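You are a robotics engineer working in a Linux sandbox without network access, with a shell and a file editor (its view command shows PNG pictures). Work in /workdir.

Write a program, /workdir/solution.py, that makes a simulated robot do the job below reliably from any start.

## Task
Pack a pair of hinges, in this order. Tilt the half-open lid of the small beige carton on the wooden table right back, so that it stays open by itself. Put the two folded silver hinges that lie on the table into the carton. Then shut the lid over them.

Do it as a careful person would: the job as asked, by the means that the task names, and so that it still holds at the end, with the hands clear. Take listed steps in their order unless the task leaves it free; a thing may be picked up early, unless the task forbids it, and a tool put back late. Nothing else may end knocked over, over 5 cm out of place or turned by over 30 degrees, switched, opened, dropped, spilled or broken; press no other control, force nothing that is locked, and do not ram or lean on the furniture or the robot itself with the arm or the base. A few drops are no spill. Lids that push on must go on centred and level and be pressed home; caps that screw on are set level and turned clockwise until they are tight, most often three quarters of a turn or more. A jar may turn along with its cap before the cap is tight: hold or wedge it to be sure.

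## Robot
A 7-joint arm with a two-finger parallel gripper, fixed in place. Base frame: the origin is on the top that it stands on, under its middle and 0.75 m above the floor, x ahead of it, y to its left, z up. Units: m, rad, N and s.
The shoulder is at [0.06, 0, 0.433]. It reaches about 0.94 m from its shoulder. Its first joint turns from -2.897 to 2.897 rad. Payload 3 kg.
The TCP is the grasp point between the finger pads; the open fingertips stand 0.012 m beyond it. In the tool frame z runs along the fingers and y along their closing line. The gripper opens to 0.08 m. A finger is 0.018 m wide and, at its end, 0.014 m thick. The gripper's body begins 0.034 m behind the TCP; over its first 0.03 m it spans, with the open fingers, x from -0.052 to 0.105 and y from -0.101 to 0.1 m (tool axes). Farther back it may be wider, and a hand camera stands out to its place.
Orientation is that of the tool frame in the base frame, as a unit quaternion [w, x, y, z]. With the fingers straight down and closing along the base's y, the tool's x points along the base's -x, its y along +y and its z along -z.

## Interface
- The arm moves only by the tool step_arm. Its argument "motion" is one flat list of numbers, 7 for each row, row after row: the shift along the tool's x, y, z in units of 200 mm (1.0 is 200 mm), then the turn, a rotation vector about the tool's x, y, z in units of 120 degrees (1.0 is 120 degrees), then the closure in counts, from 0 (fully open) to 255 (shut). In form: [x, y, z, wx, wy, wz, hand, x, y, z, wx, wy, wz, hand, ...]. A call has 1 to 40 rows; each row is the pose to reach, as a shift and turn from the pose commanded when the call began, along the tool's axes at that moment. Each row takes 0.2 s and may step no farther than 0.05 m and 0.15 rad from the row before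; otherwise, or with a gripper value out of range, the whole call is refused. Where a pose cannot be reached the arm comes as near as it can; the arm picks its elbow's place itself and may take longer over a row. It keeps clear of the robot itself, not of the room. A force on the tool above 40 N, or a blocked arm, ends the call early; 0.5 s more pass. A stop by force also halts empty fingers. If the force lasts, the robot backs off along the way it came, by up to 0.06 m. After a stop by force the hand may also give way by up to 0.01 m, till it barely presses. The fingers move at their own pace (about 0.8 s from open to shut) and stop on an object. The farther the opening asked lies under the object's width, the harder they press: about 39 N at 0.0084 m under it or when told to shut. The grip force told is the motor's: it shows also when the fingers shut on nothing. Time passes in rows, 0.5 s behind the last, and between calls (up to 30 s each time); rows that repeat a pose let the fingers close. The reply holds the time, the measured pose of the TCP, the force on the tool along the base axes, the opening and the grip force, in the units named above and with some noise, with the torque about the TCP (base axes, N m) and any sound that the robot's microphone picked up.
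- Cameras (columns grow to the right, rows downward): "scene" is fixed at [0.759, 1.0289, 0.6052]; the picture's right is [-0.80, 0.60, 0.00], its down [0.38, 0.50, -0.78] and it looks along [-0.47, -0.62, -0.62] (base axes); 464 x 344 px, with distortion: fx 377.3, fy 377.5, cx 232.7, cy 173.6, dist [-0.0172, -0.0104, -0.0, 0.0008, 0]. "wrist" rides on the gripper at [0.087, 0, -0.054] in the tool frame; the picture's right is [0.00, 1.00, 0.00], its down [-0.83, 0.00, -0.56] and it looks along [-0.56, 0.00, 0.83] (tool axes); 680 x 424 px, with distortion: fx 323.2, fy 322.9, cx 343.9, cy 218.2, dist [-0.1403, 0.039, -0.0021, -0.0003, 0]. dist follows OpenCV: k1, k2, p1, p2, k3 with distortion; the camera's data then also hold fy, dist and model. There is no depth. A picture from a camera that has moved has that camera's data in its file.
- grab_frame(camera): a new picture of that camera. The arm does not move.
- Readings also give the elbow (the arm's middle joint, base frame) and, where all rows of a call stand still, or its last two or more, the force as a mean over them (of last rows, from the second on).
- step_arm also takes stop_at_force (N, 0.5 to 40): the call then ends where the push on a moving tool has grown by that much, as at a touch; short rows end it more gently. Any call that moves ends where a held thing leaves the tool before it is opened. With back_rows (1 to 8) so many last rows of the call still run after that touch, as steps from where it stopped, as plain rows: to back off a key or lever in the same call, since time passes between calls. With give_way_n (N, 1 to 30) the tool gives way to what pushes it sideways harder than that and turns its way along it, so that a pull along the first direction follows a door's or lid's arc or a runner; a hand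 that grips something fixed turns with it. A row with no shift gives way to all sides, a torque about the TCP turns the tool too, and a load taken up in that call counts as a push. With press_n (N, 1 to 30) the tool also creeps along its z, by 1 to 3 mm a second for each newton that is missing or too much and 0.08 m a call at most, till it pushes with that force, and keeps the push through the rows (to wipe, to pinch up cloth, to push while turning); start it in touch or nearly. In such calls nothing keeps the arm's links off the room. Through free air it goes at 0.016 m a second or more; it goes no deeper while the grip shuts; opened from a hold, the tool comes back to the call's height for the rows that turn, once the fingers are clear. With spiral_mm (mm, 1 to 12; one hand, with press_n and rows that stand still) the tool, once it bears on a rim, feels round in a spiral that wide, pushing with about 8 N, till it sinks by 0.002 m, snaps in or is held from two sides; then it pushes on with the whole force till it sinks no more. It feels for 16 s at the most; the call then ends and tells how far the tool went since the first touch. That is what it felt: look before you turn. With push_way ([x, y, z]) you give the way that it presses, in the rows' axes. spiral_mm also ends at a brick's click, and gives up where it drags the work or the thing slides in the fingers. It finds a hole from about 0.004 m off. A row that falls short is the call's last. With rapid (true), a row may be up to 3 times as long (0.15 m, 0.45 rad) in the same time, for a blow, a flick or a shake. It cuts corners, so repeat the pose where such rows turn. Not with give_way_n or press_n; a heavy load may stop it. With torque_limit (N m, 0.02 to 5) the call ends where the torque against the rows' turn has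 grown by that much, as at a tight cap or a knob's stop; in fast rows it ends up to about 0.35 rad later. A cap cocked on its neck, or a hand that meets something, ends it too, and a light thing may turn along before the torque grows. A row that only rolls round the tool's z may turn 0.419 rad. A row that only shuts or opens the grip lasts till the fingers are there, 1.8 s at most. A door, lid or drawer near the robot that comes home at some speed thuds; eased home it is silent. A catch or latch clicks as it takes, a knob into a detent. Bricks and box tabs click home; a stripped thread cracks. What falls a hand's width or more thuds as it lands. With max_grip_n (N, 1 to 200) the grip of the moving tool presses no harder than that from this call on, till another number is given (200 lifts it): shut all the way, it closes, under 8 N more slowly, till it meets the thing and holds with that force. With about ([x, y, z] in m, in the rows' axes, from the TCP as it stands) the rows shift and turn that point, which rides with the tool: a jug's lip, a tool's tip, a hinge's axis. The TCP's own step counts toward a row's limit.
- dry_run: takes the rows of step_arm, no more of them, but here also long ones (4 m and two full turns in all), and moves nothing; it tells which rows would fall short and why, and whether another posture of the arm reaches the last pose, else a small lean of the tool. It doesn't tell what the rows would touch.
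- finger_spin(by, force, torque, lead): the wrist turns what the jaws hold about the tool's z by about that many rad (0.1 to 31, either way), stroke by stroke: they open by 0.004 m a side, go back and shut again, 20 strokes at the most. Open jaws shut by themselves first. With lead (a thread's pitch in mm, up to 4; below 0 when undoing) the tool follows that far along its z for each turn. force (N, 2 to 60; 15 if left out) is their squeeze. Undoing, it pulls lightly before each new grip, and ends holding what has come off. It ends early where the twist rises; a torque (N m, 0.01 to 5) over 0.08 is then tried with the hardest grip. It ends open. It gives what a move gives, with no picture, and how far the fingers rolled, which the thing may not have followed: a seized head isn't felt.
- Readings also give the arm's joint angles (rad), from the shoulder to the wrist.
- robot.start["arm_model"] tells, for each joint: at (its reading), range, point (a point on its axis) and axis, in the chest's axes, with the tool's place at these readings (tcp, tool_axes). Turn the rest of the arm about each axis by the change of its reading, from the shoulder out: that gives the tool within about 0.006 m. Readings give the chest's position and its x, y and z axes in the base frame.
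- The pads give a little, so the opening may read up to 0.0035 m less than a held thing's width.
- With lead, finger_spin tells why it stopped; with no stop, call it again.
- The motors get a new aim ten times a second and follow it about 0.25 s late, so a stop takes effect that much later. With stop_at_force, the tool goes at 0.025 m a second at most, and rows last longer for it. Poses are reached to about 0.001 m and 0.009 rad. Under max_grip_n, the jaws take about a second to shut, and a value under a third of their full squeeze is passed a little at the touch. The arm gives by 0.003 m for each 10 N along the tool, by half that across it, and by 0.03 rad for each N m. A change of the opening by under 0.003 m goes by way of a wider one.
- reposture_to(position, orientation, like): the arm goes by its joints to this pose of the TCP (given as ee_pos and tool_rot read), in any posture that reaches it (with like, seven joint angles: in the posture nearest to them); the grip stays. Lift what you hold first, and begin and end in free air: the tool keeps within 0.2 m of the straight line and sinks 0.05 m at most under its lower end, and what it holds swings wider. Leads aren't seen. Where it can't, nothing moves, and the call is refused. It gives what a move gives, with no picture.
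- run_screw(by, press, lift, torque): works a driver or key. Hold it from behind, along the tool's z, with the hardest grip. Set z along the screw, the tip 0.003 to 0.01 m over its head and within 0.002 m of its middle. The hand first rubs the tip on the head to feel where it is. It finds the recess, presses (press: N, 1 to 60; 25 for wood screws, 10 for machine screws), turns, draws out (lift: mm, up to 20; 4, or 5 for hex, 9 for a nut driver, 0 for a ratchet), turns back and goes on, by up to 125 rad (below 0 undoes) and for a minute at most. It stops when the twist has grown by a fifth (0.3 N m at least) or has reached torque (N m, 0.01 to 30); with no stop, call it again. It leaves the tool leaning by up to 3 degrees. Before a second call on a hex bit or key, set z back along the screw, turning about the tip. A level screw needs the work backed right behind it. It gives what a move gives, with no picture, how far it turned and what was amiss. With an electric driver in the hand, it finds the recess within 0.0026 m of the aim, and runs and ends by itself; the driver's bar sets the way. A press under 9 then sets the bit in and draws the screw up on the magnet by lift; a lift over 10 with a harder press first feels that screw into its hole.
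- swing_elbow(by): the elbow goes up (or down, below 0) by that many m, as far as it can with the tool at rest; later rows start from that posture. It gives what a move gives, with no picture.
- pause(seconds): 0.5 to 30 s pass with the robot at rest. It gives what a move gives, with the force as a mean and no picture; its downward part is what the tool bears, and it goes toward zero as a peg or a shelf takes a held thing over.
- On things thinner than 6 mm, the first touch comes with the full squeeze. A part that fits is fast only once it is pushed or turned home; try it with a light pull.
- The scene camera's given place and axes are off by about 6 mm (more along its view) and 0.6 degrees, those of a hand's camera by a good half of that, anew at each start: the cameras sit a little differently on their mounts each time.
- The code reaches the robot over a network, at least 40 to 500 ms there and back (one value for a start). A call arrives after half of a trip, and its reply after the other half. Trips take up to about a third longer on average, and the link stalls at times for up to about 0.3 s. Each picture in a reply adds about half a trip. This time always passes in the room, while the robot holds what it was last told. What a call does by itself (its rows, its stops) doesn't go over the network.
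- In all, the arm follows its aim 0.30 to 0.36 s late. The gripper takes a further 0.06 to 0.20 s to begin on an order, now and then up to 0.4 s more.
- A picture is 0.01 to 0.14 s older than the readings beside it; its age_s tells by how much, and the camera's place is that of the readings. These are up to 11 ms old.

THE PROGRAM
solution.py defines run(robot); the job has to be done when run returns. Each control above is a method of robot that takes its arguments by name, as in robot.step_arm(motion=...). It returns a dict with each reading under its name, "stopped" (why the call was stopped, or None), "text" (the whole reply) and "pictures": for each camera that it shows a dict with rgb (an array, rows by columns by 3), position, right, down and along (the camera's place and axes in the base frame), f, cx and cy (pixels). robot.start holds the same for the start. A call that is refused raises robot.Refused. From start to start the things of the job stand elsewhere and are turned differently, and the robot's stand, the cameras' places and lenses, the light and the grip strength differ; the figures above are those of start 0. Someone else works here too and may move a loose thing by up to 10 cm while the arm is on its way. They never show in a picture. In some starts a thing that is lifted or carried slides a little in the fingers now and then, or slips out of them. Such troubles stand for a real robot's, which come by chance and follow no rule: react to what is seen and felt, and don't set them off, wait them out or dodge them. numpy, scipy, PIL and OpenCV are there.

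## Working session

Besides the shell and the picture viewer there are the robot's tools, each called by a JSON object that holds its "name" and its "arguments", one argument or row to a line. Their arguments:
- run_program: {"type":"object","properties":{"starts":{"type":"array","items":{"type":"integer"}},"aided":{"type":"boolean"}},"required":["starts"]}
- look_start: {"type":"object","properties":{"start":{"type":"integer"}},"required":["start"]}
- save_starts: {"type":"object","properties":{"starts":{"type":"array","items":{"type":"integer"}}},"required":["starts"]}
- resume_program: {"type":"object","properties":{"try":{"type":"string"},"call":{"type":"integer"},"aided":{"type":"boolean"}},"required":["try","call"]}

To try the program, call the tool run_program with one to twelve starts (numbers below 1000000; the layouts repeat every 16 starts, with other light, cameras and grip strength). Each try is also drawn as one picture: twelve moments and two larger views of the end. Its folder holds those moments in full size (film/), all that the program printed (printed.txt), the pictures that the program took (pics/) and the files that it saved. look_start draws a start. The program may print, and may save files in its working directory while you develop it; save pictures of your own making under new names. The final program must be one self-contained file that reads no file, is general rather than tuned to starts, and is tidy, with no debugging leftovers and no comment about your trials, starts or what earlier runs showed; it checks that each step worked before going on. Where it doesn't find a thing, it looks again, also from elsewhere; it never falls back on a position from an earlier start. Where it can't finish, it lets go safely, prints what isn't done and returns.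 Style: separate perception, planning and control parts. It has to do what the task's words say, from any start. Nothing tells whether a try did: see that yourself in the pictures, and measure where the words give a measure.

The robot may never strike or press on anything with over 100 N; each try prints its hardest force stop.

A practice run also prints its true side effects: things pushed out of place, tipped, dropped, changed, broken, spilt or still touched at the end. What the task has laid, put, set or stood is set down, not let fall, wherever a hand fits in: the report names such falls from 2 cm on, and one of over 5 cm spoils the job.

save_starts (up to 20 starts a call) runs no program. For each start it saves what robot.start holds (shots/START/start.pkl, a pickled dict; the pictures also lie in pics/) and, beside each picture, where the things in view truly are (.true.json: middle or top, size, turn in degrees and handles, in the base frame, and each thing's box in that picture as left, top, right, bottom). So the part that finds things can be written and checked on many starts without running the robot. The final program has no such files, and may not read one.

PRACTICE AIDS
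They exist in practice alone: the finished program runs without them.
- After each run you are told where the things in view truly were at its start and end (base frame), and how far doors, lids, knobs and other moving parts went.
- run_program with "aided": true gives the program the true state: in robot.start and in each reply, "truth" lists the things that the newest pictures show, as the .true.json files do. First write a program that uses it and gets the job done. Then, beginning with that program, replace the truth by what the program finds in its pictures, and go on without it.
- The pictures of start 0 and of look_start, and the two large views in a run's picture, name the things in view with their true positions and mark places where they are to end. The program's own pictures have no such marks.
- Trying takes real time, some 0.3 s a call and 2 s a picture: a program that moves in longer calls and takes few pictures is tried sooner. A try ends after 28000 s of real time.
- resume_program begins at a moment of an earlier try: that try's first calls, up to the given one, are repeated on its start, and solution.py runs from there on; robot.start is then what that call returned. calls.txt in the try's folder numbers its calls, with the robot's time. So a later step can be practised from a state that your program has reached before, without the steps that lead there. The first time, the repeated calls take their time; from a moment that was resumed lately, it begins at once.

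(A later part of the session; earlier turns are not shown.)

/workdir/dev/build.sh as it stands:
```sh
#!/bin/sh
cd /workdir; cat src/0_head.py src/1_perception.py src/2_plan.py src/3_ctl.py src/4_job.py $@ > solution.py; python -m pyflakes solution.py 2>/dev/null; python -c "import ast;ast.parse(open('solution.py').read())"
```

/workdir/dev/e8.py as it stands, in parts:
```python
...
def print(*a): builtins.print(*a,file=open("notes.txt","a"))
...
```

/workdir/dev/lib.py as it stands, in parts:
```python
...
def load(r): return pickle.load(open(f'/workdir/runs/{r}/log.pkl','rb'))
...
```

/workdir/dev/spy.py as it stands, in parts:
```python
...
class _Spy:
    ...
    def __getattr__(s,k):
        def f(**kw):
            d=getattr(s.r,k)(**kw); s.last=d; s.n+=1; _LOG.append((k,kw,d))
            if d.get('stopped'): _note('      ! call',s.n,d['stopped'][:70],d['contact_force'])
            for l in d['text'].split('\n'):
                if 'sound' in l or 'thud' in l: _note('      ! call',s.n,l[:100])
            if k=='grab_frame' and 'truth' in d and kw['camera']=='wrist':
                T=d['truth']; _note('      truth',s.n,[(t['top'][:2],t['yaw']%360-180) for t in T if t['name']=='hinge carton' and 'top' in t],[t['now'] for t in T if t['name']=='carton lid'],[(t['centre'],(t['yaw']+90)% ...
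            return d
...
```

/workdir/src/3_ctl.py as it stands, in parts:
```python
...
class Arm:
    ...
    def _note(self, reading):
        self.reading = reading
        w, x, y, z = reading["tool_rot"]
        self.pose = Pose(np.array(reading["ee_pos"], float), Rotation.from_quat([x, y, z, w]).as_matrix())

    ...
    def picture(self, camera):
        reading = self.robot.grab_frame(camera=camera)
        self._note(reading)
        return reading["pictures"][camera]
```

```bash
cd /workdir && cat src/1_perception.py
```

```text
# ======================================================================================
# Perception
# ======================================================================================

@dataclass(frozen=True)
class Tint:
    """A mix of log red, green and blue that doesn't change with the light's strength, and by how
    much the thing stands out from the wooden table in it."""
    mix: tuple
    contrast: float


STEEL = Tint((-1.0, 0.0, 1.0), 0.2)
BEIGE = Tint((-0.56, 1.0, -0.44), 0.044)
PEN_WIDTH = 0.6
MOUNT_SPREAD = np.array([0.003, 0.003, 0.003, 0.006, 0.006, 0.006, 0.006])


class View:
    """A picture without its lens distortion, and the place that it was taken from."""

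    def __init__(self, picture):
        rgb, pad = np.asarray(picture["rgb"], np.float32), 40
        self.given_focal = np.array([picture["f"], picture.get("fy", picture["f"])], float)
        self.middle = np.array([picture["cx"], picture["cy"]], float) + pad
        lens = np.array([[self.given_focal[0], 0, picture["cx"]], [0, self.given_focal[1], picture["cy"]], [0, 0, 1]])
        padded = lens + np.array([[0, 0, pad], [0, 0, pad], [0, 0, 0]])
        maps = cv2.initUndistortRectifyMap(lens, np.array(picture.get("dist", np.zeros(5)), float), None, padded,
                                           (rgb.shape[1] + 2 * pad, rgb.shape[0] + 2 * pad), cv2.CV_32FC1)
        self.colour = cv2.remap(np.log(cv2.GaussianBlur(rgb, (0, 0), 0.8) + 8), *maps, cv2.INTER_LINEAR,
                                borderMode=cv2.BORDER_REPLICATE)
        self.seen = cv2.remap(np.ones(rgb.shape[:2], np.float32), *maps, cv2.INTER_LINEAR) > 0.99
        axes = np.column_stack([picture["right"], picture["down"], picture["along"]])
        self.given = Pose(np.array(picture["position"], float), Rotation.from_matrix(axes).as_matrix())
        self.correct(np.zeros(7))

    def correct(self, mount):
        """Allow for how the camera sits: a shift, a turn and a change of its focal length."""
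        self.eye = self.given.carrying(Pose(mount[:3], turn(mount[3:6])))
        self.focal = self.given_focal * (1 + mount[6])

    def project(self, points):
        local = self.eye.inner(points)
        return self.middle + self.focal * local[..., :2] / np.maximum(local[..., 2:], 0.005)

    def on_table(self, pixels):
        rays = np.column_stack([(pixels - self.middle) / self.focal, np.ones(len(pixels))]) @ self.eye.axes.T
        return self.eye.place - rays * self.eye.place[2] / rays[:, 2:]

    def silhouette(self, boxes, window=None):
        """How much of each pixel of the window the boxes cover."""
        rows, columns = window or (slice(0, self.seen.shape[0]), slice(0, self.seen.shape[1]))
        mask = np.zeros((rows.stop - rows.start, columns.stop - columns.start), np.uint8)
        for box in boxes:
            pixels = self.project(box.corners()) - (columns.start, rows.start)
            cv2.fillConvexPoly(mask, cv2.convexHull(np.round(pixels * 16).astype(np.int32)), 255, cv2.LINE_AA, 4)
        return mask.astype(np.float32) / 255

    def without(self, boxes):
        """This view with what the boxes cover taken as not seen."""
        view = copy(self)
        view.seen = self.seen & (self.silhouette(boxes) == 0)
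        return view

    def tint(self, tint):
        return self.colour @ np.array(tint.mix, np.float32)

    def contours(self):
        shade = self.colour.mean(-1)
        slope = np.hypot(cv2.Sobel(shade, cv2.CV_32F, 1, 0), cv2.Sobel(shade, cv2.CV_32F, 0, 1))
        return cv2.GaussianBlur(np.minimum(slope, 0.5), (0, 0), 1.5)

    def sample(self, image, points):
        """The image's values at a grid of points."""
        return cv2.remap(image, self.project(points).astype(np.float32), None, cv2.INTER_LINEAR)

    def from_above(self, image, centre, reach, pitch):
        """The image laid out on the table's plane, which of it was seen, and where each pixel lies."""
        line = np.arange(-reach, reach, pitch)
        places = np.stack([*np.meshgrid(centre[0] + line, centre[1] + line), np.zeros((len(line),) * 2)], -1)
        return self.sample(image, places), self.sample(self.seen.astype(np.float32), places) > 0.99, places


def grain_matches(first, second, search, half=20):
    """Pairs of places at which two plans of the table show the same patch of grain."""
    (a, seen_a, places), (b, seen_b, _) = first, second
    border, pitch, pairs = half + search, places[0, 1, 0] - places[0, 0, 0], []
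    for row, column in product(range(border, len(a) - border, 24), repeat=2):
        patch = np.s_[row - half:row + half + 1, column - half:column + half + 1]
        if seen_a[patch].all() and seen_b[patch].all():
            around = b[row - border:row + border + 1, column - border:column + border + 1]
            likeness = cv2.matchTemplate(around, a[patch], cv2.TM_CCOEFF_NORMED)
            _, best, _, (x, y) = cv2.minMaxLoc(likeness)
            if best > 0.7 and 0 < min(x, y) and max(x, y) < 2 * search:
                low, high = likeness[[y, y - 1], [x - 1, x]], likeness[[y, y + 1], [x + 1, x]]
                shift = np.array([x, y]) - search + (low - high) / (2 * (low + high - 2 * best) - 1e-9)
                pairs.append((places[row, column], places[row, column] + pitch * np.append(shift, 0)))
    return np.array(pairs).reshape(-1, 2, 3)


def mount_error(views, centre):
    """How the hand's camera really sits: so that the table's grain lies alike in all views."""
    def plan(view):
        shade, seen, places = view.from_above(view.colour.mean(-1), centre, 0.2, 0.0007)
        grain = cv2.GaussianBlur(shade, (0, 0), 1.0) - cv2.GaussianBlur(shade, (0, 0), 6)
        return np.clip(grain, -0.08, 0.08), seen, places

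    def misfits(mount, matches):
        for view in views:
            view.correct(mount)
        apart = [(a.on_table(in_a) - b.on_table(in_b))[:, :2].ravel() for a, b, in_a, in_b in matches]
        return np.concatenate([1000 * part for part in apart] + [0.2 * mount / MOUNT_SPREAD])

    mount = np.zeros(7)
    for search, scatter in ((20, 1.0), (5, 0.3)):
        misfits(mount, [])
        matches = []
        for (a, plan_a), (b, plan_b) in combinations([(view, plan(view)) for view in views], 2):
            pairs = grain_matches(plan_a, plan_b, search)
            matches.append((a, b, a.project(pairs[:, 0]), b.project(pairs[:, 1])))
        mount = least_squares(misfits, mount, args=(matches,), loss="cauchy", f_scale=scatter, x_scale=0.003).x
    return mount if np.all(np.abs(mount) < 4 * MOUNT_SPREAD) else np.zeros(7)


class Patch:
    """The part of a view round a thing, with each pixel's evidence for it from -1 to 1."""

    def __init__(self, view, tint, boxes, margin):
        grown = [box.grown(margin) for box in boxes]
        pixels = view.project(np.vstack([box.corners() for box in grown]))
        size = np.array(view.seen.shape[::-1])
        low = np.clip(pixels.min(0), 0, size - 1).astype(int)
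        high = np.clip(pixels.max(0), low + 1, size).astype(int)
        self.view, self.window = view, np.s_[low[1]:high[1], low[0]:high[0]]
        self.seen = view.seen[self.window]
        values = view.tint(tint)[self.window]
        around = self.seen & (view.silhouette([box.grown(0.003) for box in boxes], self.window) == 0)
        self.table = np.median(values[around]) if around.any() else values.max()
        self.evidence = np.clip(4 * (values - self.table) / tint.contrast - 2, -1, 1).astype(np.float32) * self.seen
        self.pitch = view.eye.inner(boxes[0].pose.place)[2] / view.focal[0]

    def score(self, boxes):
        """The area that speaks for the boxes, less the area that speaks against them."""
        drawn = [box.grown(-PEN_WIDTH * self.pitch) for box in boxes]
        return float(np.vdot(self.view.silhouette(drawn, self.window), self.evidence)) * self.pitch ** 2

    def agreement(self, boxes, holes=()):
        """From 0 to 1: how well the thing fills the boxes' outline, but for the holes, and stops at it."""
        inside = self.view.silhouette(boxes, self.window) > 0.5
        near = self.view.silhouette([box.grown(0.005) for box in boxes], self.window) > 0.5
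        counted = self.seen & (self.view.silhouette(holes, self.window) < 0.5)
        found = counted & (self.evidence > 0)
        if (inside & self.seen).sum() < 0.3 * self.view.silhouette(boxes).sum() or (inside & counted).sum() < 20:
            return 0.0
        return (inside & found).sum() / ((inside & counted) | (near & found)).sum()


def descend(cost, start, size, tries):
    simplex = np.vstack([start, start + size * np.eye(len(start))])
    return minimize(cost, start, method="Nelder-Mead",
                    options=dict(initial_simplex=simplex, xatol=0.02, fatol=np.inf, maxfev=tries))


def best_fit(patches, shape, starts, steps):
    """The numbers for which shape(numbers) gives the boxes that fit the patches best, and their score."""
    def cost(scaled):
        boxes = shape(scaled * steps)
        return -sum(patch.score(boxes) for patch in patches)

    steps = np.array(steps)
    best = min((descend(cost, np.array(start) / steps, 1.0, 120) for start in starts), key=lambda fit: fit.fun)
    best = descend(cost, descend(cost, best.x, -0.5, 200).x, 0.2, 200)
    return best.x * steps, -best.fun


def blobs(view, tint, lengths, widths):
    """(x, y, yaw) of the oblong spots of this tint, as if they lay on the table; the boldest first."""
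    pitch = 0.002
    centre = view.on_table(view.middle[None])[0]
    values, seen, places = view.from_above(view.tint(tint), centre, min(0.8, 1.4 * view.eye.place[2]), pitch)
    if not seen.any():
        return []
    values = cv2.GaussianBlur(np.where(seen, values, np.median(values[seen])), (0, 0), 1.2)
    disc = cv2.getStructuringElement(cv2.MORPH_ELLIPSE, (int(widths[1] / pitch) | 1,) * 2)
    ground = cv2.morphologyEx(cv2.GaussianBlur(values, (0, 0), 2.5), cv2.MORPH_OPEN, disc)
    bold = (values - ground) / tint.contrast
    spots = []
    for threshold in (0.55, 0.8):
        mask = cv2.morphologyEx((bold > threshold).astype(np.uint8), cv2.MORPH_OPEN, np.ones((4, 4), np.uint8))
        for contour in cv2.findContours(mask, cv2.RETR_EXTERNAL, cv2.CHAIN_APPROX_SIMPLE)[0]:
            middle, sides, angle = cv2.minAreaRect(contour)
            width, length = pitch * (np.sort(sides) + 1)
            filled = cv2.contourArea(contour) / max(1.0, sides[0] * sides[1])
            place = places[0, 0, :2] + pitch * np.array(middle)
            if (lengths[0] < length < lengths[1] and widths[0] < width < widths[1] and filled > 0.6
                    and gap(place, SHOULDER) < 1.05 and all(gap(place, spot[1:]) > 0.015 for spot in spots)):
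                spots.append((-filled, *place, rad(angle + (90 if sides[0] < sides[1] else 0))))
    return [spot[1:] for spot in sorted(spots)]


def fit_carton(views, guesses, lid_known=False):
    """The carton near one of the guesses that fits the views best, and its worst agreement."""
    def carton(numbers):
        return Carton(*numbers[:3], guesses[0].lid if lid_known else np.clip(numbers[3], 0, LID_STOP + rad(4)))

    count = 3 if lid_known else 4
    patches = [Patch(view, BEIGE, guesses[0].boxes(), 0.03) for view in views]
    numbers, _ = best_fit(patches, lambda numbers: carton(numbers).boxes(),
                          [astuple(guess)[:count] for guess in guesses], [0.004, 0.004, 0.06, 0.15][:count])
    best = carton(numbers)
    holes = [best.mouth()] if best.lid > rad(100) else []
    return best, min(patch.agreement(best.boxes(), holes) for patch in patches)


def carton_guesses(x, y, yaw, lids=(rad(65), rad(10), rad(140))):
    """Either side may be the front, and the lid may stand at any angle."""
    return [Carton(x, y, yaw + flip, lid).shifted(0.015 * (lid > np.pi / 2) * level(yaw + flip + np.pi / 2))
            for lid in lids for flip in (0, np.pi)]


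def carton_spots(view):
    return blobs(view, BEIGE, (0.075, 0.15), (0.024, 0.095))


def hinge_spots(view):
    return blobs(view, STEEL, (0.055, 0.105), (0.012, 0.055))


def fit_hinge(views, guess, may_gape=False):
    """The hinge near the guess that fits the views best, and its worst agreement."""
    patches = [Patch(view, STEEL, guess.boxes(), 0.022) for view in views]
    start, steps = [guess.x, guess.y, guess.yaw], [0.003, 0.003, 0.06]
    start, score = best_fit(patches, lambda numbers: Hinge(*numbers).boxes(), [start], steps)
    fits = [(1.02 * score, Hinge(*start))]
    for roof, flips in ((False, (0, np.pi)), (True, (0,))) if may_gape else ():
        def hinge(numbers):
            return Hinge(*numbers[:3], np.clip(numbers[3], 0, np.pi), roof)

        starts = [[*start[:2], start[2] + flip, gape] for flip in flips for gape in rad([35, 90, 150])]
        numbers, score = best_fit(patches, lambda numbers: hinge(numbers).boxes(), starts, steps + [0.3])
        fits.append((score, hinge(numbers)))
    best = max(fits, key=lambda fit: fit[0])[1]
    return best, min(patch.agreement(best.boxes()) for patch in patches)


def carton_in(view, last, lid_known):
    """The carton where it last was or else anywhere in the view, or None."""
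    best, agreement = fit_carton([view], [last], lid_known)
    if agreement < 0.85:
        for spot in carton_spots(view)[:3]:
            if gap(spot, last.place) < 0.2:
                other, other_agreement = fit_carton([view], carton_guesses(*spot, [last.lid]), lid_known)
                if other_agreement > agreement:
                    best, agreement = other, other_agreement
    return best if agreement > 0.62 else None


def hinges_in(view, least):
    """The hinges in a view that agree at least so well with a folded one, the likeliest first."""
    fits = sorted((fit_hinge([view], Hinge(*spot)) for spot in hinge_spots(view)[:10]), key=lambda fit: -fit[1])
    return [hinge for hinge, agreement in fits if agreement > least]


def things_on_table(views, least):
    """The carton, or None, and the hinges that two views from different sides show in the same places.
    What lies lower or higher than the table seems to shift between them."""
    first, second = (hinges_in(view, least) for view in views)
    hinges = [hinge for hinge in second if any(gap(hinge.place, other.place) < 0.014 for other in first)]
    first, second = (carton_spots(view) for view in views)
    spots = [spot for spot in second if any(gap(spot, other) < 0.05 for other in first)]
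    carton, agreement = max((fit_carton(views, carton_guesses(*spot)) for spot in spots[:3]),
                            key=lambda fit: fit[1], default=(None, 0.0))
    return carton if agreement > 0.66 else None, hinges


def pattern_of(values):
    """A grid of values as a unit vector, with less weight on lines that run all along its rows."""
    values = values - values.mean(1, keepdims=True) / 2 - values.mean() / 2
    return values / (np.linalg.norm(values) + 1e-9)


class Markings:
    """The holes, joints and rim of a hinge in the fingers, by which it is followed while it is carried."""

    def __init__(self, view, tool, held):
        self.held = held
        self.heel = held.outer([FINGER_HALF_WIDTH - HINGE_HALF[0], 0, 0])
        along, across = np.meshgrid(np.arange(-0.016, 0.0385, 0.0006), np.arange(-0.0115, 0.0116, 0.0006))
        self.points = np.stack([along, across, np.full_like(along, -KNUCKLE)], -1)
        self.pattern = self._read(view.contours(), view, tool, np.zeros(5))

    def _slid(self, numbers):
        rotation = turn([0, *numbers[3:]])
        return Pose(self.heel + numbers[:3] + rotation @ (self.held.place - self.heel), rotation @ self.held.axes)

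    def _read(self, contours, view, tool, numbers):
        return pattern_of(view.sample(contours, tool.carrying(self._slid(numbers)).outer(self.points)))

    def follow(self, view, tool):
        """Where the hinge now sits in the tool's frame, slid along the pads or tipped about its heel,
        and how alike it looks, from 0 to 1."""
        contours, steps = view.contours(), np.array([0.002, 0.0007, 0.002, 0.05, 0.015])

        def cost(scaled):
            likeness = np.vdot(self._read(contours, view, tool, scaled * steps), self.pattern)
            return 0.004 * np.linalg.norm(scaled) - likeness

        grid = [np.array([x, 0, z, pitch, 0.0]) for x in range(-6, 7) for z in (-2, 0, 2) for pitch in range(-16, 5)]
        best = min((descend(cost, start, 0.7, 300) for start in sorted(grid, key=cost)[:6]), key=lambda fit: fit.fun)
        return self._slid(best.x * steps), -best.fun


def steel_on(view, carton):
    """How many square metres of steel show through the carton's mouth, and how many on the rest of it."""
    patch = Patch(view, STEEL, carton.boxes(), 0.02)
    mouth = view.silhouette([carton.mouth().grown(0.0005)], patch.window) > 0.5
    rest = (view.silhouette(carton.boxes(), patch.window) > 0.5) & ~mouth
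    steel = cv2.morphologyEx((patch.evidence > 0).astype(np.uint8), cv2.MORPH_OPEN, np.ones((3, 3), np.uint8)) > 0
    return (steel & mouth).sum() * patch.pitch ** 2, (steel & rest).sum() * patch.pitch ** 2


def stack_height(views, carton):
    """The height of the uppermost thing in the carton: where its markings meet in two views."""
    along, across = np.meshgrid(np.arange(-0.03, 0.03, 0.0005), np.arange(-0.011, 0.011, 0.0005))
    contours = [view.contours() for view in views]

    def likeness(height):
        points = carton.frame.outer(np.stack([along, across, np.full_like(along, height)], -1))
        return np.vdot(*(pattern_of(view.sample(image, points)) for view, image in zip(views, contours)))

    return max(np.arange(0.003, 0.022, 0.0005), key=likeness)


def bare_table(view, hinge):
    """A test of whether a box lies over bare table, as the view shows it round the hinge."""
    bare = view.seen.copy()
    for tint in (STEEL, BEIGE):
        table = Patch(view, tint, hinge.boxes(), 0.02).table
        bare &= np.abs(cv2.GaussianBlur(view.tint(tint), (0, 0), 2) - table) < 0.55 * tint.contrast
    bare |= view.silhouette([box.grown(0.004) for box in hinge.boxes()]) > 0

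    def is_bare(box):
        corners = view.project(box.corners())
        return (corners > 0).all() and (corners < bare.shape[::-1]).all() and bare[view.silhouette([box]) > 0].mean() > 0.97

    return is_bare
```

```bash
cd /workdir && cat src/2_plan.py; cat dev/lib.py dev/show.py dev/mont.py; ls runs
```

```text
# ======================================================================================
# Planning
# ======================================================================================

WRIST_BACK, WRIST_SIDE = 0.207, 0.088
WRIST_SPAN = (0.225, 0.715)
WRIST_TWIST = (rad(70), rad(380))
TRAVEL_HEIGHT, SURVEY_HEIGHT = 0.09, 0.43
PINCH_OPENING, PICK_OPENING, RELEASE_OPENING = 0.023, 0.036, 0.027
PINCH_RADIUS, PINCH_END = 0.030, rad(119)


def tool_axes(heading, lean=0.0):
    """Fingers down and the camera's side at this heading; a lean points the fingers that way."""
    ahead = level(heading)
    return np.column_stack([ahead, np.cross(-UP, ahead), -UP]) @ turn([0, lean, 0])


def tool_with(point, at, axes):
    """The pose with these axes that brings a point of the tool to a place."""
    return Pose(at - axes @ np.asarray(point), axes)


def azimuth(place):
    return bearing(place - SHOULDER)


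def swing_of(pose):
    """The rotation vector that takes fingers from straight down to this pose's lean."""
    axis = np.cross(-UP, pose.axes[:, 2])
    size = np.linalg.norm(axis)
    return axis if size < 1e-9 else axis / size * np.arctan2(size, -pose.axes[2, 2])


def twist_of(pose):
    """The hand's heading from the arm's own, counted round the way that the last joint can go."""
    heading = bearing(turn(-swing_of(pose)) @ pose.axes[:, 0])
    return (heading - azimuth(pose.place) - rad(45)) % (2 * np.pi) + rad(45)


def wrist_span(pose):
    """How far the wrist is from the shoulder."""
    x, y, z = pose.backed(WRIST_BACK).inner(SHOULDER)
    return float(np.hypot(np.hypot(x, y) - WRIST_SIDE, z))


def in_reach(pose):
    return (WRIST_SPAN[0] <= wrist_span(pose) <= WRIST_SPAN[1]
            and WRIST_TWIST[0] <= twist_of(pose) <= WRIST_TWIST[1])


def within_reach(pose, margin=0.003):
    """The pose, drawn in or pushed out as far as the arm needs."""
    outward = level(azimuth(pose.place))
    for _ in range(150):
        span = wrist_span(pose)
        if span > WRIST_SPAN[1] - margin:
            pose = pose.shifted(-0.002 * outward)
        elif span < WRIST_SPAN[0] + margin:
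            pose = pose.shifted(0.002 * outward)
        else:
            break
    return pose


def clearance(first, second):
    """The least distance between two groups of boxes; below zero they overlap."""
    least = 0.05
    for a in first:
        for b in second:
            if b.distance(a.pose.place) - np.linalg.norm(a.half) < least:
                least = min(least, a.distance(b.outline()).min(), b.distance(a.outline()).min())
    return least


def hand_clearance(tool, opening, obstacles):
    """The hand's distance from the obstacles, and the palm's from the table."""
    palm = palm_boxes(tool)
    lowest = min(box.corners()[:, 2].min() for box in palm)
    return min(lowest - 0.01, clearance(palm + finger_boxes(tool, opening), obstacles))


def travel(start, goal, height=TRAVEL_HEIGHT):
    """Up, across and down, turning the way that the wrist allows and keeping off the stand."""
    first, last = (np.array([*p.place[:2], max(p.place[2], height)]) for p in (start, goal))
    twists, swings = (twist_of(start), twist_of(goal)), (swing_of(start), swing_of(goal))
    count = 2 + int(max(np.linalg.norm(last - first) / 0.04, abs(twists[1] - twists[0]) / 0.25))
    across = []
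    for share in np.linspace(0, 1, count):
        place = first + share * (last - first)
        heading = azimuth(place) + twists[0] + share * (twists[1] - twists[0])
        axes = turn(swings[0] + share * (swings[1] - swings[0])) @ tool_axes(heading)
        pose = within_reach(Pose(place, axes))
        while clearance(palm_boxes(pose), [STAND]) < 0.012:
            pose = within_reach(pose.shifted(0.01 * UP))
        across.append(pose)
    return across + [goal]


def view_pose(target, heading, distance, lean=0.0):
    """The pose from which the hand's camera looks at the target, or the nearest in reach."""
    twist = np.clip((heading - azimuth(target) - rad(45)) % (2 * np.pi) + rad(45), rad(85), rad(365))
    sight = np.array([-np.sin(CAMERA_SLANT), 0, np.cos(CAMERA_SLANT)])
    pose = tool_with(CAMERA_PLACE + distance * sight, target, tool_axes(azimuth(target) + twist, lean))
    return within_reach(pose.shifted(max(0.0, TRAVEL_HEIGHT - pose.place[2]) * UP), margin=0.01)


def survey_poses(target, twist):
    """Two poses above everything on the table that look at the target from different sides."""
    poses = [view_pose(target, azimuth(target) + twist, 0.53, lean) for lean in rad([45, 15])]
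    return [within_reach(pose.shifted((SURVEY_HEIGHT - pose.place[2]) * UP), margin=0.02) for pose in poses]


def handy_heading(place, axis):
    """Of the two headings along an axis, the one nearer to the middle of the wrist's range."""
    return min((axis, axis + np.pi), key=lambda h: abs(twist_of(Pose(place, tool_axes(h))) - rad(215)))


def lid_view(carton):
    """From behind one end the outline tells the lid's angle best."""
    ahead = level(handy_heading(carton.place, carton.yaw)) - 1.5 * carton.frame.axes[:, 1]
    return view_pose(carton.frame.outer([0, -0.01, 0.03]), bearing(ahead), 0.19)


def tip_toward(axes, way):
    """The corner, edge or face of the shut fingertips that lies farthest along a way."""
    tips = np.array([[x * FINGER_HALF_WIDTH, y * FINGER_THICKNESS, FINGER_TIP] for x in (-1, 1) for y in (-1, 1)])
    ahead = tips @ axes.T @ way
    return tips[ahead > ahead.max() - 0.0002].mean(0)


def first_in_reach(paths):
    for path in paths:
        if all(in_reach(pose) for pose in path):
            return path
    raise Trouble("it is out of the arm's reach")


def stances(place, axis):
    """(heading, lean) along an axis: upright first, then leaning outward for a longer reach."""
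    heading = handy_heading(place, axis)
    for lean in rad([0, 10, 20, 30]):
        for way in (heading, heading + np.pi):
            yield way, lean * np.sign(np.cos(way - azimuth(place)))


def pinch_arc(carton):
    """Fingers along the lid, one on its printed face and one on the edge of its flap, swinging it
    about its fold for as far as the palm stays off the table."""
    def pinch(angle, heading, lean):
        lid = carton.lid_frame(angle)
        along, out = level(heading), -lid.axes[:, 1]
        return Pose(lid.outer([0, PINCH_RADIUS, (CARD - FLAP_DEPTH) / 2]),
                    np.column_stack([along, np.cross(out, along), out]) @ turn([0, lean, 0]))

    angles = np.linspace(carton.lid, PINCH_END, 2 + int(abs(PINCH_END - carton.lid) / rad(3)))
    return first_in_reach([pinch(angle, *stance) for angle in angles] for stance in stances(carton.place, carton.yaw))


def flap_press_arc(carton):
    """The shut fingertips ride on the flap's edge and take the lid down to its stop."""
    edges = [carton.lid_frame(angle).outer([0, FLAP_RADIUS, -FLAP_DEPTH]) - 0.0005 * UP
             for angle in np.arange(carton.lid - rad(4), LID_STOP + rad(2), rad(3))]
    holds = (tool_axes(*stance) for stance in stances(carton.place, carton.yaw))
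    return first_in_reach([tool_with(tip_toward(axes, -UP), edge, axes) for edge in edges] for axes in holds)


def closing_arc(fold, angle, length, thickness, overlap):
    """The shut fingers take a lid's or leaf's edge up from behind, then its outer face down.
    The fold's x is the axis and its y is where the edge ends up."""
    front, touches = fold.axes[:, 1], []
    for now in np.linspace(angle, 0, 2 + int(angle / rad(6))):
        swung = Pose(fold.place, fold.axes @ turn([now, 0, 0]))
        touch = (swung.outer([0, length, thickness]) - overlap * UP if now > np.pi / 2
                 else swung.outer([0, length - overlap, thickness]))
        touches.append(np.maximum(touch, [-np.inf, -np.inf, 0.002]))
    touches.insert(0, touches[0] - 0.008 * front + (0.008 * UP if angle < rad(60) else 0))
    across = handy_heading(fold.place, bearing(front))
    holds = (tool_axes(*stance) for stance in [(across, 0.0), *stances(fold.place, bearing(fold.axes[:, 0]))])
    return first_in_reach([tool_with(tip_toward(axes, front - UP), touch, axes) for touch in touches] for axes in holds)


def shutting_arc(carton):
    return closing_arc(carton.lid_frame(0.0), carton.lid, LID_LENGTH, CARD, 0.007)


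def folding_arc(hinge):
    return closing_arc(hinge.knuckle_frame(), hinge.gape, LEAF_LENGTH, KNUCKLE, 0.005)


def squeeze_pose(hinge):
    """Fingers on the table on both sides of a hinge's middle."""
    holds = (tool_axes(*stance) for stance in stances(hinge.place, hinge.yaw))
    return first_in_reach([tool_with(tip_toward(axes, -UP), hinge.place + 0.0005 * UP, axes)] for axes in holds)[0]


def pick_pose(hinge, heading, lean):
    """Grip a hinge across one end, with the rest of it pointing to the camera's side."""
    ahead = level(hinge.yaw) * np.sign(np.cos(heading - hinge.yaw))
    heel = hinge.place - (HINGE_HALF[0] - 0.001) * ahead
    return tool_with([-FINGER_HALF_WIDTH, 0, FINGER_TIP], heel, tool_axes(bearing(ahead), lean))


def hover_over(pose, height):
    return within_reach(pose.shifted(height * UP), margin=0.0)


def pick_choices(hinge, obstacles, room=0.003):
    """(heading, lean) of the grips that the hand fits into and reaches, the best first."""
    choices = []
    for heading, lean in product((hinge.yaw, hinge.yaw + np.pi), rad([10, 5, 15, 0, 20, 25])):
        pose = pick_pose(hinge, heading, lean)
        if in_reach(pose):
            free = min(hand_clearance(p, PICK_OPENING, obstacles) for p in (pose, hover_over(pose, 0.025)))
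            if free > room:
                cost = abs(lean - rad(9)) - 40 * min(free, 0.012) + 20 * max(0, wrist_span(pose) - 0.70)
                choices.append((cost, heading, lean))
    return [choice[1:] for choice in sorted(choices)]


def drag_touches(hinge, obstacles):
    """Poses in which the shut fingertips press on a hinge, the most upright first."""
    for lean, along in product(rad([0, 10, 15, 20, 25, 30, 40]), (0, -0.014, 0.014, -0.026, 0.026)):
        poses = []
        for heading in azimuth(hinge.place) + rad(np.arange(0, 360, 15)):
            axes = tool_axes(heading, lean)
            poses.append(tool_with(tip_toward(axes, -UP), hinge.frame.outer([along, 0, KNUCKLE]), axes))
        rooms = [(min(hand_clearance(p, 0.0, obstacles) for p in (pose, pose.backed(0.02))), k)
                 for k, pose in enumerate(poses) if in_reach(pose)]
        if rooms and max(rooms)[0] > 0.003:
            yield poses[max(rooms)[1]]


def drag_path(hinge, obstacles, is_bare):
    """The poses of the shortest slide over bare table to where the hinge can be gripped, or None."""
    def slide(distance, way, twist, share):
        return Hinge(*(hinge.place + share * distance * level(way))[:2], hinge.yaw + share * twist)

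    moves = sorted(product((0.025, 0.045, 0.07, 0.1), rad(np.arange(0, 360, 30)), rad([0, -30, 30, -60, 60])),
                   key=lambda move: move[0] + 0.04 * abs(move[2]))
    room = min(0.004, clearance(hinge.boxes(), obstacles)) - 0.001
    for touch in islice(drag_touches(hinge, obstacles), 3):
        for move in moves:
            hinges = [slide(*move, share) for share in np.linspace(0, 1, 6)]
            path = [h.frame.carrying(hinge.frame.holding(touch)) for h in hinges]
            if (all(in_reach(pose) for pose in path) and is_bare(hinge_box(hinges[-1].frame).grown(0.008))
                    and all(clearance(h.boxes(), obstacles) > room for h in hinges[:0:-1])
                    and all(hand_clearance(pose, 0.0, obstacles) > 0.002 for pose in path[:0:-1])
                    and pick_choices(hinges[-1], obstacles, room=0.007)):
                return path
    return None


def placing_pose(carton, held, heading, floor):
    """The fingers don't fit into the carton: they stay over its rim and slant the hinge's free end
    down to the floor, no more steeply than they must. Returns None where no slant will do."""
    ahead = level(carton.yaw) * np.sign(np.cos(heading - carton.yaw))
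    toe, obstacles = held.outer([HINGE_HALF[0], 0, KNUCKLE]), carton.boxes()
    for lift, slant in product((0.0, 0.004, 0.008, 0.012), rad(np.arange(16, 38))):
        at = carton.place + (HINGE_HALF[0] - 0.001) * ahead + (floor + lift) * UP
        pose = tool_with(toe, at, tool_axes(bearing(ahead), -slant) @ held.axes.T)
        if in_reach(pose) and hand_clearance(pose, RELEASE_OPENING, obstacles) > 0.0015:
            return pose
    return None


def best_placing(carton, held, floor, hand):
    """The placing pose that turns the wrist least from where the hand is, or None."""
    poses = [placing_pose(carton, held, carton.yaw + flip, floor) for flip in (0, np.pi)]
    return min((pose for pose in poses if pose is not None), default=None,
               key=lambda pose: abs(twist_of(pose) - twist_of(hand)) + 100 * max(0, wrist_span(pose) - 0.70))
import pickle,time,glob,sys
exec(''.join(open(f'/workdir/src/{f}').read() for f in ('0_head.py','1_perception.py','2_plan.py','3_ctl.py')))
def things(d,name): return [t for t in d['truth'] if t['name']==name]
def tool_of(r):
    w,x,y,z=r['tool_rot']; return Pose(np.array(r['ee_pos'],float),Rotation.from_quat([x,y,z,w]).as_matrix())
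def view_of(d,mount=None):
    v=View(d['pic'])
    if mount is not None: v.correct(mount)
    return v.without(finger_shades(tool_of(d['reading']),d['reading']['gripper_width']))
def true_carton(d):
    c=[t for t in things(d,'hinge carton') if 'top' in t]; l=things(d,'carton lid')
    if c and l: return Carton(c[0]['top'][0],c[0]['top'][1],rad(c[0]['yaw'])+np.pi,rad(l[0]['now']))
def wrap(a,p=2*np.pi): return (a+p/2)%p-p/2
def rgb_of(v): return np.clip(np.exp(v.colour)-8,0,255).astype(np.uint8)
def draw(im,v,boxes,col=(0,255,0)):
    for b in boxes:
        for a,c in v.project(b.corners())[EDGES]: cv2.line(im,tuple(np.round(a*16).astype(int)),tuple(np.round(c*16).astype(int)),col,1,cv2.LINE_AA,4)
def sheet(ims,nc,sc,out='/workdir/dev/m.png'):
    h=max(i.shape[0] for i in ims); w=max(i.shape[1] for i in ims)
    ims=[cv2.resize(cv2.copyMakeBorder(i,0,h-i.shape[0],0,w-i.shape[1],0),None,fx=sc,fy=sc,interpolation=cv2.INTER_AREA) for i in ims]
    while len(ims)%nc: ims.append(ims[0]*0)
    cv2.imwrite(out,np.vstack([np.hstack(ims[i:i+nc]) for i in range(0,len(ims),nc)])[...,::-1])
RUNS=['006_start3']+['007_start%d'%s for s in (4,5,7,8,9,15)]
def load(r): return pickle.load(open(f'/workdir/runs/{r}/log.pkl','rb'))
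np.set_printoptions(suppress=True,precision=2,linewidth=200)
def true_hinge(d,near):
    if not things(d,'butt hinge'): return None
    b=min(things(d,'butt hinge'),key=lambda t:gap(t['centre'],near)); ls=[l for l in things(d,'hinge leaf') if gap(l['centre'],b['centre'])<0.03]
    if not ls or ls[0]['now']>178: return Hinge(*b['centre'][:2],rad(b['yaw']+90))
    l=ls[0]; g=rad(180-l['now']); ax=np.array(l['axis']); piv=np.array(l['pivot']); roof=piv[2]>0.007
    low=min([b['centre'],l['centre']],key=lambda c:c[2]); yaw=bearing(ax)
    if np.cross(UP,ax)@(np.array(low)-piv)<0: yaw+=np.pi
    h=Hinge(0,0,yaw,g,roof); k=h.knuckle_frame().place
    return replace(h,x=piv[0]-k[0],y=piv[1]-k[1])
import sys,pickle,cv2,numpy as np
L=pickle.load(open(sys.argv[1]+'/log.pkl','rb')); idx=[int(k) for k in sys.argv[4:]] or range(len(L)); nc=int(sys.argv[2]); sc=float(sys.argv[3])
ims=[]
for k in idx:
    im=np.zeros((424,680,3),np.uint8); r=L[k]['pic']['rgb']; im[:r.shape[0],:r.shape[1]]=r
    im=cv2.resize(im,None,fx=sc,fy=sc,interpolation=cv2.INTER_AREA); cv2.putText(im,'%d %s'%(k,L[k]['tag']),(4,14),0,0.5,(255,255,0),1); ims.append(im)
while len(ims)%nc: ims.append(ims[0]*0)
cv2.imwrite('/workdir/dev/m.png',np.vstack([np.hstack(ims[i:i+nc]) for i in range(0,len(ims),nc)])[...,::-1])
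import sys
from PIL import Image, ImageDraw
out=sys.argv[1]; nc=int(sys.argv[2]); sc=float(sys.argv[3]); fs=sys.argv[4:]
ims=[Image.open(f).convert('RGB') for f in fs]
ims=[im.resize((int(im.width*sc),int(im.height*sc)),Image.LANCZOS) if sc!=1 else im for im in ims]
w=max(i.width for i in ims);h=max(i.height for i in ims)
M=Image.new('RGB',(w*nc,h*(-(-len(ims)//nc))))
for k,im in enumerate(ims):
    ImageDraw.Draw(im).text((4,4),fs[k][-28:],fill=(255,255,0)); M.paste(im,((k%nc)*w,(k//nc)*h))
M.save(out)
002_start0
003_start0
004_start0
004_start3
005_start3
006_start3
007_start15
007_start4
007_start5
007_start7
007_start8
007_start9
008_start7
009_start9
010_start9
011_start5
011_start8
011_start9
012_start1
012_start2
```

```bash
cd /workdir && python - <<'E'
import re
p='src/3_ctl.py'; s=open(p).read()
s=s.replace('''        reading = self.robot.grab_frame(camera=camera)
        self._note(reading)
        return reading["pictures"][camera]''','''        return self.robot.grab_frame(camera=camera)["pictures"][camera]''')
open(p,'w').write(s)
p='dev/spy.py'; s=open(p).read()
s=s.replace("d=getattr(s.r,k)(**kw); s.last=d;","d=getattr(s.r,k)(**kw); s.last=d if 'time' in d else s.last;")
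open(p,'w').write(s)
E
python - <<'E'
import pickle
L=pickle.load(open('/workdir/runs/012_start1/calls.pkl','rb'))
for k,kw,d in L: print(k,list(d.keys()), d.get('text','')[:300])
E
dev/build.sh dev/spy.py; cat runs/012_start1/calls.txt
```

```text
start ['stopped', 'text', 'time', 'ee_pos', 'tool_rot', 'contact_force', 'torque', 'gripper_width', 'gripper_force', 'joint angles', 'elbow', 'chest position', 'chest axes', 'truth', 'pictures', 'arm_model'] time: 0.0
ee_pos: [0.4768, 0.2694, 0.3114]
tool_rot: [0.0, 0.0, 1.0, 0.0]
contact_force: [-0.1, -0.3, -0.8]
torque: [-0.01, -0.02, -0.02]
gripper_width: 0.0801
gripper_force: 0.1
joint angles: [0.567, 0.021, 0.005, 2.384, 0.0, 0.737, 0.574]
elbow: [0.1375, 0.0505, 0.7485]
chest position: [-0.0002, -
grab_frame ['stopped', 'text', 'taken', 'truth', 'pictures'] taken
1 0.2 s grab_frame
```

{"name": "run_program", "arguments": {
  "starts": [1,2],
  "aided": true
}}

```text
start 1: the program ran to its end; ended at 88 s after 36 calls; force stops 0; side effects: none; picture: runs/013_start1/film.png
truly, at the start (base frame, m): carton lid middle [0.395, 0.312, 0.045], turned to 65.0 degrees (shut 0.0, open 150.0); butt hinge middle [0.561, 0.489, 0.003], turned 66.0 degrees; hinge carton top [0.389, 0.318, 0.001], turned -135.0 degrees; butt hinge middle [0.27, 0.301, 0.003], turned 125.0 degrees; hinge carton middle [0.389, 0.318, 0.014], turned -135.0 degrees; twin electrodes middle [0.525, -0.03, 0.135], slid to -0.0 (shut 0.0, open 0.031); hinge leaf middle [0.271, 0.299, 0.005], turned to 180.0 degrees (shut 180.0, open 0.0); hinge leaf middle [0.56, 0.487, 0.005], turned to 180.0 degrees (shut 180.0, open 0.0); welding shuttle middle [0.472, -0.033, 0.028], slid to 0.0 (shut 0.0, open 0.105)
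truly, at the end (base frame, m): carton lid middle [0.393, 0.314, 0.042], turned to 51.3 degrees (shut 0.0, open 150.0); butt hinge middle [0.561, 0.489, 0.003], turned 66.0 degrees; hinge carton top [0.39, 0.317, 0.001], turned -135.0 degrees; butt hinge middle [0.27, 0.301, 0.003], turned 125.0 degrees; hinge carton middle [0.39, 0.317, 0.014], turned -135.0 degrees; hinge leaf middle [0.271, 0.299, 0.005], turned to 180.0 degrees (shut 180.0, open 0.0); hinge leaf middle [0.56, 0.487, 0.005], turned to 180.0 degrees (shut 180.0, open 0.0); twin electrodes middle [0.525, -0.03, 0.135], slid to -0.0 (shut 0.0, open 0.031); welding shuttle middle [0.472, -0.033, 0.028], slid to 0.0 (shut 0.0, open 0.105)
truly, parts that move: carton lid turns from 0 (shut) to 150 (open) degrees: 65 at the start, 51.3 to 65 on the way, 51.3 at the end; twin electrodes slides from 0 (shut) to 31 (open) mm: -0 at the start, -0 to -0 on the way, -0 at the end; hinge leaf turns from 180 (shut) to 0 (open) degrees: 180 at the start, 180 to 180 on the way, 180 at the end; hinge leaf turns from 180 (shut) to 0 (open) degrees: 180 at the start, 180 to 180 on the way, 180 at the end; welding shuttle slides from 0 (shut) to 105 (open) mm: 0 at the start, 0 to 0 on the way, 0 at the end
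Stopped: the lid is too low for the fingers to take it.
Not done: open the lid, put both hinges in, shut the lid.

start 2: the program ran to its end; ended at 297 s after 120 calls; force stops 0; side effects: none; picture: runs/013_start2/film.png
truly, at the start (base frame, m): carton lid middle [0.501, 0.418, 0.045], turned to 65.0 degrees (shut 0.0, open 150.0); butt hinge middle [0.545, 0.572, 0.003], turned 128.0 degrees; hinge carton top [0.495, 0.424, 0.001], turned -135.0 degrees; butt hinge middle [0.262, 0.278, 0.003], turned 22.0 degrees; hinge leaf middle [0.26, 0.277, 0.005], turned to 180.0 degrees (shut 180.0, open 0.0); hinge carton middle [0.495, 0.424, 0.014], turned -135.0 degrees
truly, at the end (base frame, m): carton lid middle [0.488, 0.432, 0.027], turned to -0.0 degrees (shut 0.0, open 150.0); hinge carton top [0.49, 0.431, 0.001], turned -135.0 degrees; hinge carton middle [0.49, 0.431, 0.014], turned -135.0 degrees; welding shuttle middle [0.578, 0.073, 0.028], slid to 0.0 (shut 0.0, open 0.105)
truly, parts that move: carton lid turns from 0 (shut) to 150 (open) degrees: 65 at the start, -0 to 150 on the way, -0 at the end; hinge leaf turns from 180 (shut) to 0 (open) degrees: 180 at the start, 180 to 180 on the way, 180 at the end; hinge leaf turns from 180 (shut) to 0 (open) degrees: 180 at the start, 180 to 180 on the way, 180 at the end; hinge leaf turns from 180 (shut) to 0 (open) degrees: 180 at the start, 180 to 180 on the way, 180 at the end; twin electrodes slides from 0 (shut) to 31 (open) mm: -0 at the start, -0 to -0 on the way, -0 at the end; welding shuttle slides from 0 (shut) to 105 (open) mm: 0 at the start, 0 to 0 on the way, 0 at the end; hinge leaf turns from 180 (shut) to 0 (open) degrees: 180 at the start, 180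 to 180 on the way, 180 at the end; hinge leaf turns from 180 (shut) to 0 (open) degrees: 180 at the start, 180 to 180 on the way, 180 at the end
Stopped: the lid is not shut.
Not done: shut the lid.
```

```bash
cd /workdir && cat runs/013_start1/notes.txt; echo; cut -c1-220 runs/013_start2/notes.txt
```

```text
find_carton  (call 0, t=0)
      truth 3 [([0.389, 0.318], 45.0)] [65.0] [([0.561, 0.489, 0.003], 156.0, 0), ([0.27, 0.301, 0.003], 35.0, 0)] 
      truth 5 [([0.389, 0.318], 45.0)] [65.0] [([0.561, 0.489, 0.003], 156.0, 0), ([0.27, 0.301, 0.003], 35.0, 0)] 
    things_on_table [C(0.3848,0.3168,45.8,lid 53.9) [H(0.5575,0.4879,156.1) H(0.2657,0.3001,35.3)]]
      truth 7 [([0.389, 0.318], 45.0)] [65.0] [([0.561, 0.489, 0.003], 156.0, 0), ([0.27, 0.301, 0.003], 35.0, 0)] 
      truth 9 [([0.389, 0.318], 45.0)] [65.0] [([0.561, 0.489, 0.003], 156.0, 0), ([0.27, 0.301, 0.003], 35.0, 0)] 
      truth 11 [([0.389, 0.318], 45.0)] [65.0] [([0.561, 0.489, 0.003], 156.0, 0), ([0.27, 0.301, 0.003], 35.0, 0)] 
    mount_error [ 0.4  1.8  2.2 -2.1  2.5 -4.8 -1.7]
      truth 13 [([0.389, 0.318], 45.0)] [65.0] [([0.561, 0.489, 0.003], 156.0, 0), ([0.27, 0.301, 0.003], 35.0, 0)] 
    carton_in C(0.3887,0.3175,44.9,lid 58.4)
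swing_lid  (call 13, t=36)
      truth 15 [([0.389, 0.318], 45.0)] [65.0] [([0.561, 0.489, 0.003], 156.0, 0), ([0.27, 0.301, 0.003], 35.0, 0)] 
    carton_in C(0.3908,0.3155,44.8,lid 58.4)
      truth 24 [([0.388, 0.319], 45.0)] [60.5] [([0.561, 0.489, 0.003], 156.0, 0), ([0.27, 0.301, 0.003], 35.0, 0)] 
    carton_in C(0.3878,0.3184,44.9,lid 49.2)
swing_lid  (call 24, t=58)
      truth 26 [([0.388, 0.319], 45.0)] [60.5] [([0.561, 0.489, 0.003], 156.0, 0), ([0.27, 0.301, 0.003], 35.0, 0)] 
    carton_in C(0.3937,0.3135,44.7,lid 49.2)
      truth 33 [([0.39, 0.317], 45.0)] [51.3] [([0.561, 0.489, 0.003], 156.0, 0), ([0.27, 0.301, 0.003], 35.0, 0)] 
    carton_in C(0.3899,0.3161,44.7,lid 44.2)
let_go  (call 33, t=81)

find_carton  (call 0, t=0)
      truth 3 [([0.495, 0.424], 45.0)] [65.0] [([0.545, 0.572, 0.003], 38.0, 0), ([0.262, 0.278, 0.003], 112.0, 0)] 
      truth 5 [([0.495, 0.424], 45.0)] [65.0] [([0.545, 0.572, 0.003], 38.0, 0), ([0.262, 0.278, 0.003], 112.0, 0)] 
    things_on_table [C(0.4980,0.4220,45.3,lid 64.3) [H(0.5492,0.5714,38.4) H(0.2640,0.2749,111.9)]]
      truth 7 [([0.495, 0.424], 45.0)] [65.0] [([0.545, 0.572, 0.003], 38.0, 0), ([0.262, 0.278, 0.003], 112.0, 0)] 
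      truth 9 [([0.495, 0.424], 45.0)] [65.0] [([0.545, 0.572, 0.003], 38.0, 0), ([0.262, 0.278, 0.003], 112.0, 0)] 
      truth 11 [([0.495, 0.424], 45.0)] [65.0] [([0.545, 0.572, 0.003], 38.0, 0), ([0.262, 0.278, 0.003], 112.0, 0)] 
    mount_error [-0.4 -3.2 -1.  -0.8 -1.6  1.7  5.1]
      truth 13 [([0.495, 0.424], 45.0)] [65.0] [([0.545, 0.572, 0.003], 38.0, 0), ([0.262, 0.278, 0.003], 112.0, 0)] 
    carton_in C(0.4948,0.4238,45.4,lid 59.8)
swing_lid  (call 13, t=38)
      truth 15 [([0.495, 0.424], 45.0)] [65.0] [([0.545, 0.572, 0.003], 38.0, 0), ([0.262, 0.278, 0.003], 112.0, 0)] 
    carton_in C(0.4958,0.4221,44.8,lid 59.8)
      truth 23 [([0.491, 0.429], 45.0)] [100.1] [([0.545, 0.572, 0.003], 38.0, 0), ([0.262, 0.278, 0.003], 112.0, 0)] 
    carton_in C(0.4914,0.4275,45.2,lid 97.5)
swing_lid  (call 23, t=65)
      truth 25 [([0.491, 0.429], 45.0)] [100.1] [([0.545, 0.572, 0.003], 38.0, 0), ([0.262, 0.278, 0.003], 112.0, 0)] 
    carton_in C(0.4913,0.4273,45.2,lid 97.5)
      truth 35 [([0.491, 0.429], 45.0)] [122.1] [([0.545, 0.572, 0.003], 38.0, 0), ([0.262, 0.278, 0.003], 112.0, 0)] 
    carton_in C(0.4912,0.4277,45.2,lid 120.1)
press_lid  (call 35, t=92)
      truth 39 [([0.491, 0.429], 45.0)] [150.0] [([0.545, 0.572, 0.003], 38.0, 0), ([0.262, 0.278, 0.003], 112.0, 0)] 
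    carton_in C(0.4905,0.4280,45.6,lid 149.2)
sight_hinge  (call 39, t=104)
      truth 41 [([0.491, 0.429], 45.0)] [150.0] [([0.545, 0.572, 0.003], 38.0, 0), ([0.262, 0.278, 0.003], 112.0, 0)] 
    carton_in C(0.4901,0.4279,45.5,lid 150.0)
pick  (call 41, t=109)
      truth 44 [([0.491, 0.429], 45.0)] [150.0] [([0.545, 0.572, 0.003], 38.0, 0), ([0.262, 0.278, 0.003], 112.0, 0)] 
    touch_down 0.000419
      truth 50 [([0.491, 0.429], 45.0)] [150.0] [([0.546, 0.572, 0.003], 38.0, 0), ([0.262, 0.278, 0.003], 112.0, 0)] 
lay_in  (call 50, t=128)
      truth 53 [([0.491, 0.429], 45.0)] [150.0] [([0.493, 0.433, 0.083], 45.0, 31), ([0.262, 0.278, 0.003], 112.0, 0)] 
    follow [P(0.0258,0.0009,0.0177 p12) 0.909]
    carton_in C(0.4909,0.4290,44.9,lid 150.0)
    touch_down 0.000409
      truth 57 [([0.491, 0.429], 45.0)] [150.0] [([0.495, 0.434, 0.025], 45.0, 28), ([0.262, 0.278, 0.003], 112.0, 0)] 
    follow [P(0.0269,0.0008,0.0166 p10) 0.616]
    carton_in C(0.4910,0.4287,45.1,lid 150.0)
release  (call 57, t=144)
      truth 61 [([0.491, 0.429], 45.0)] [150.0] [([0.493, 0.431, 0.004], 45.0, 0), ([0.262, 0.278, 0.003], 112.0, 0)] 
    carton_in C(0.4909,0.4284,45.5,lid 150.0)
    steel_on [0.00131 0]
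sight_hinge  (call 61, t=153)
      truth 63 [([0.491, 0.429], 45.0)] [150.0] [([0.493, 0.431, 0.004], 45.0, 0), ([0.262, 0.278, 0.003], 112.0, 0)] 
    carton_in C(0.4890,0.4270,45.4,lid 150.0)
pick  (call 63, t=160)
      truth 65 [([0.491, 0.429], 45.0)] [150.0] [([0.493, 0.431, 0.004], 45.0, 0), ([0.262, 0.278, 0.003], 112.0, 0)] 
    touch_down 0.000419
      truth 71 [([0.491, 0.429], 45.0)] [150.0] [([0.493, 0.431, 0.004], 45.0, 0), ([0.261, 0.277, 0.003], 112.0, 1)] 
lay_in  (call 71, t=173)
      truth 74 [([0.491, 0.429], 45.0)] [150.0] [([0.493, 0.431, 0.004], 45.0, 0), ([0.488, 0.425, 0.086], 45.0, 25)] 
    follow [P(0.0278,0.0004,0.0158 p7) 0.713]
    carton_in C(0.4902,0.4287,45.3,lid 150.0)
    touch_down -0.000235
      truth 77 [([0.491, 0.429], 45.0)] [150.0] [([0.492, 0.431, 0.004], 45.0, 0), ([0.489, 0.427, 0.026], 44.0, 27)] 
    follow [P(0.0240,0.0007,0.0199 p9) 0.675]
    carton_in C(0.4901,0.4286,45.7,lid 150.0)
release  (call 77, t=189)
      truth 81 [([0.491, 0.429], 45.0)] [150.0] [([0.492, 0.431, 0.004], 45.0, 0), ([0.493, 0.431, 0.009], 45.0, 0)] 
    carton_in C(0.4903,0.4279,45.2,lid 150.0)
    steel_on [0.00143 0]
shut_lid  (call 81, t=197)
      truth 83 [([0.491, 0.429], 45.0)] [150.0] [([0.492, 0.431, 0.004], 45.0, 0), ([0.493, 0.431, 0.009], 45.0, 0)] 
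    carton_in C(0.4906,0.4279,45.7,lid 149.0)
      truth 85 [([0.491, 0.429], 45.0)] [150.0] [([0.492, 0.431, 0.004], 45.0, 0), ([0.493, 0.431, 0.009], 45.0, 0)] 
    carton_in C(0.4904,0.4279,45.7,lid 150.0)
      ! call 89 stopped in row 3: the force on the tool changed by as much as was aske [0.4, 0.3, 0.5]
    touch_down 0.0018
shut_lid  (call 89, t=219)
      truth 91 [([0.489, 0.43], 45.0)] [-0.0] [([0.491, 0.432, 0.004], 45.0, 0), ([0.492, 0.432, 0.009], 45.0, 0)] 
    carton_in C(0.4894,0.4298,45.6,lid 118.3)
      truth 93 [([0.489, 0.43], 45.0)] [-0.0] [([0.491, 0.432, 0.004], 45.0, 0), ([0.492, 0.432, 0.009], 45.0, 0)] 
    carton_in C(0.4891,0.4294,45.4,lid 118.3)
      ! call 97 stopped in row 3: the force on the tool changed by as much as was aske [-0.2, 0.5, 0.5]
    touch_down 0.0018
shut_lid  (call 97, t=239)
      truth 99 [([0.49, 0.431], 45.0)] [-0.0] [([0.491, 0.432, 0.004], 45.0, 0), ([0.492, 0.432, 0.009], 45.0, 0)] 
    carton_in C(0.4895,0.4296,45.8,lid 117.7)
      truth 101 [([0.49, 0.431], 45.0)] [-0.0] [([0.491, 0.432, 0.004], 45.0, 0), ([0.492, 0.432, 0.009], 45.0, 0)] 
    carton_in C(0.4889,0.4295,45.6,lid 117.7)
      ! call 104 stopped in row 3: the force on the tool changed by as much as was aske [0.2, 0.3, 0.6]
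    touch_down 0.0019
shut_lid  (call 104, t=256)
      truth 106 [([0.489, 0.431], 45.0)] [-0.0] [([0.491, 0.432, 0.004], 45.0, 0), ([0.492, 0.432, 0.009], 45.0, 0)] 
    carton_in C(0.4895,0.4295,45.6,lid 118.0)
      truth 108 [([0.489, 0.431], 45.0)] [-0.0] [([0.491, 0.432, 0.004], 45.0, 0), ([0.492, 0.432, 0.009], 45.0, 0)] 
    carton_in C(0.4892,0.4292,45.0,lid 118.0)
      ! call 111 stopped in row 3: the force on the tool changed by as much as was aske [0.4, -0.1, 0.7]
    touch_down 0.0018
shut_lid  (call 111, t=274)
      truth 113 [([0.49, 0.431], 45.0)] [-0.0] [([0.491, 0.432, 0.004], 45.0, 0), ([0.492, 0.432, 0.009], 45.0, 0)] 
    carton_in C(0.4894,0.4299,46.0,lid 117.7)
      truth 115 [([0.49, 0.431], 45.0)] [-0.0] [([0.491, 0.432, 0.004], 45.0, 0), ([0.492, 0.432, 0.009], 45.0, 0)] 
    carton_in C(0.4894,0.4294,45.4,lid 117.7)
    touch_down 0.0018
let_go  (call 118, t=292)
```

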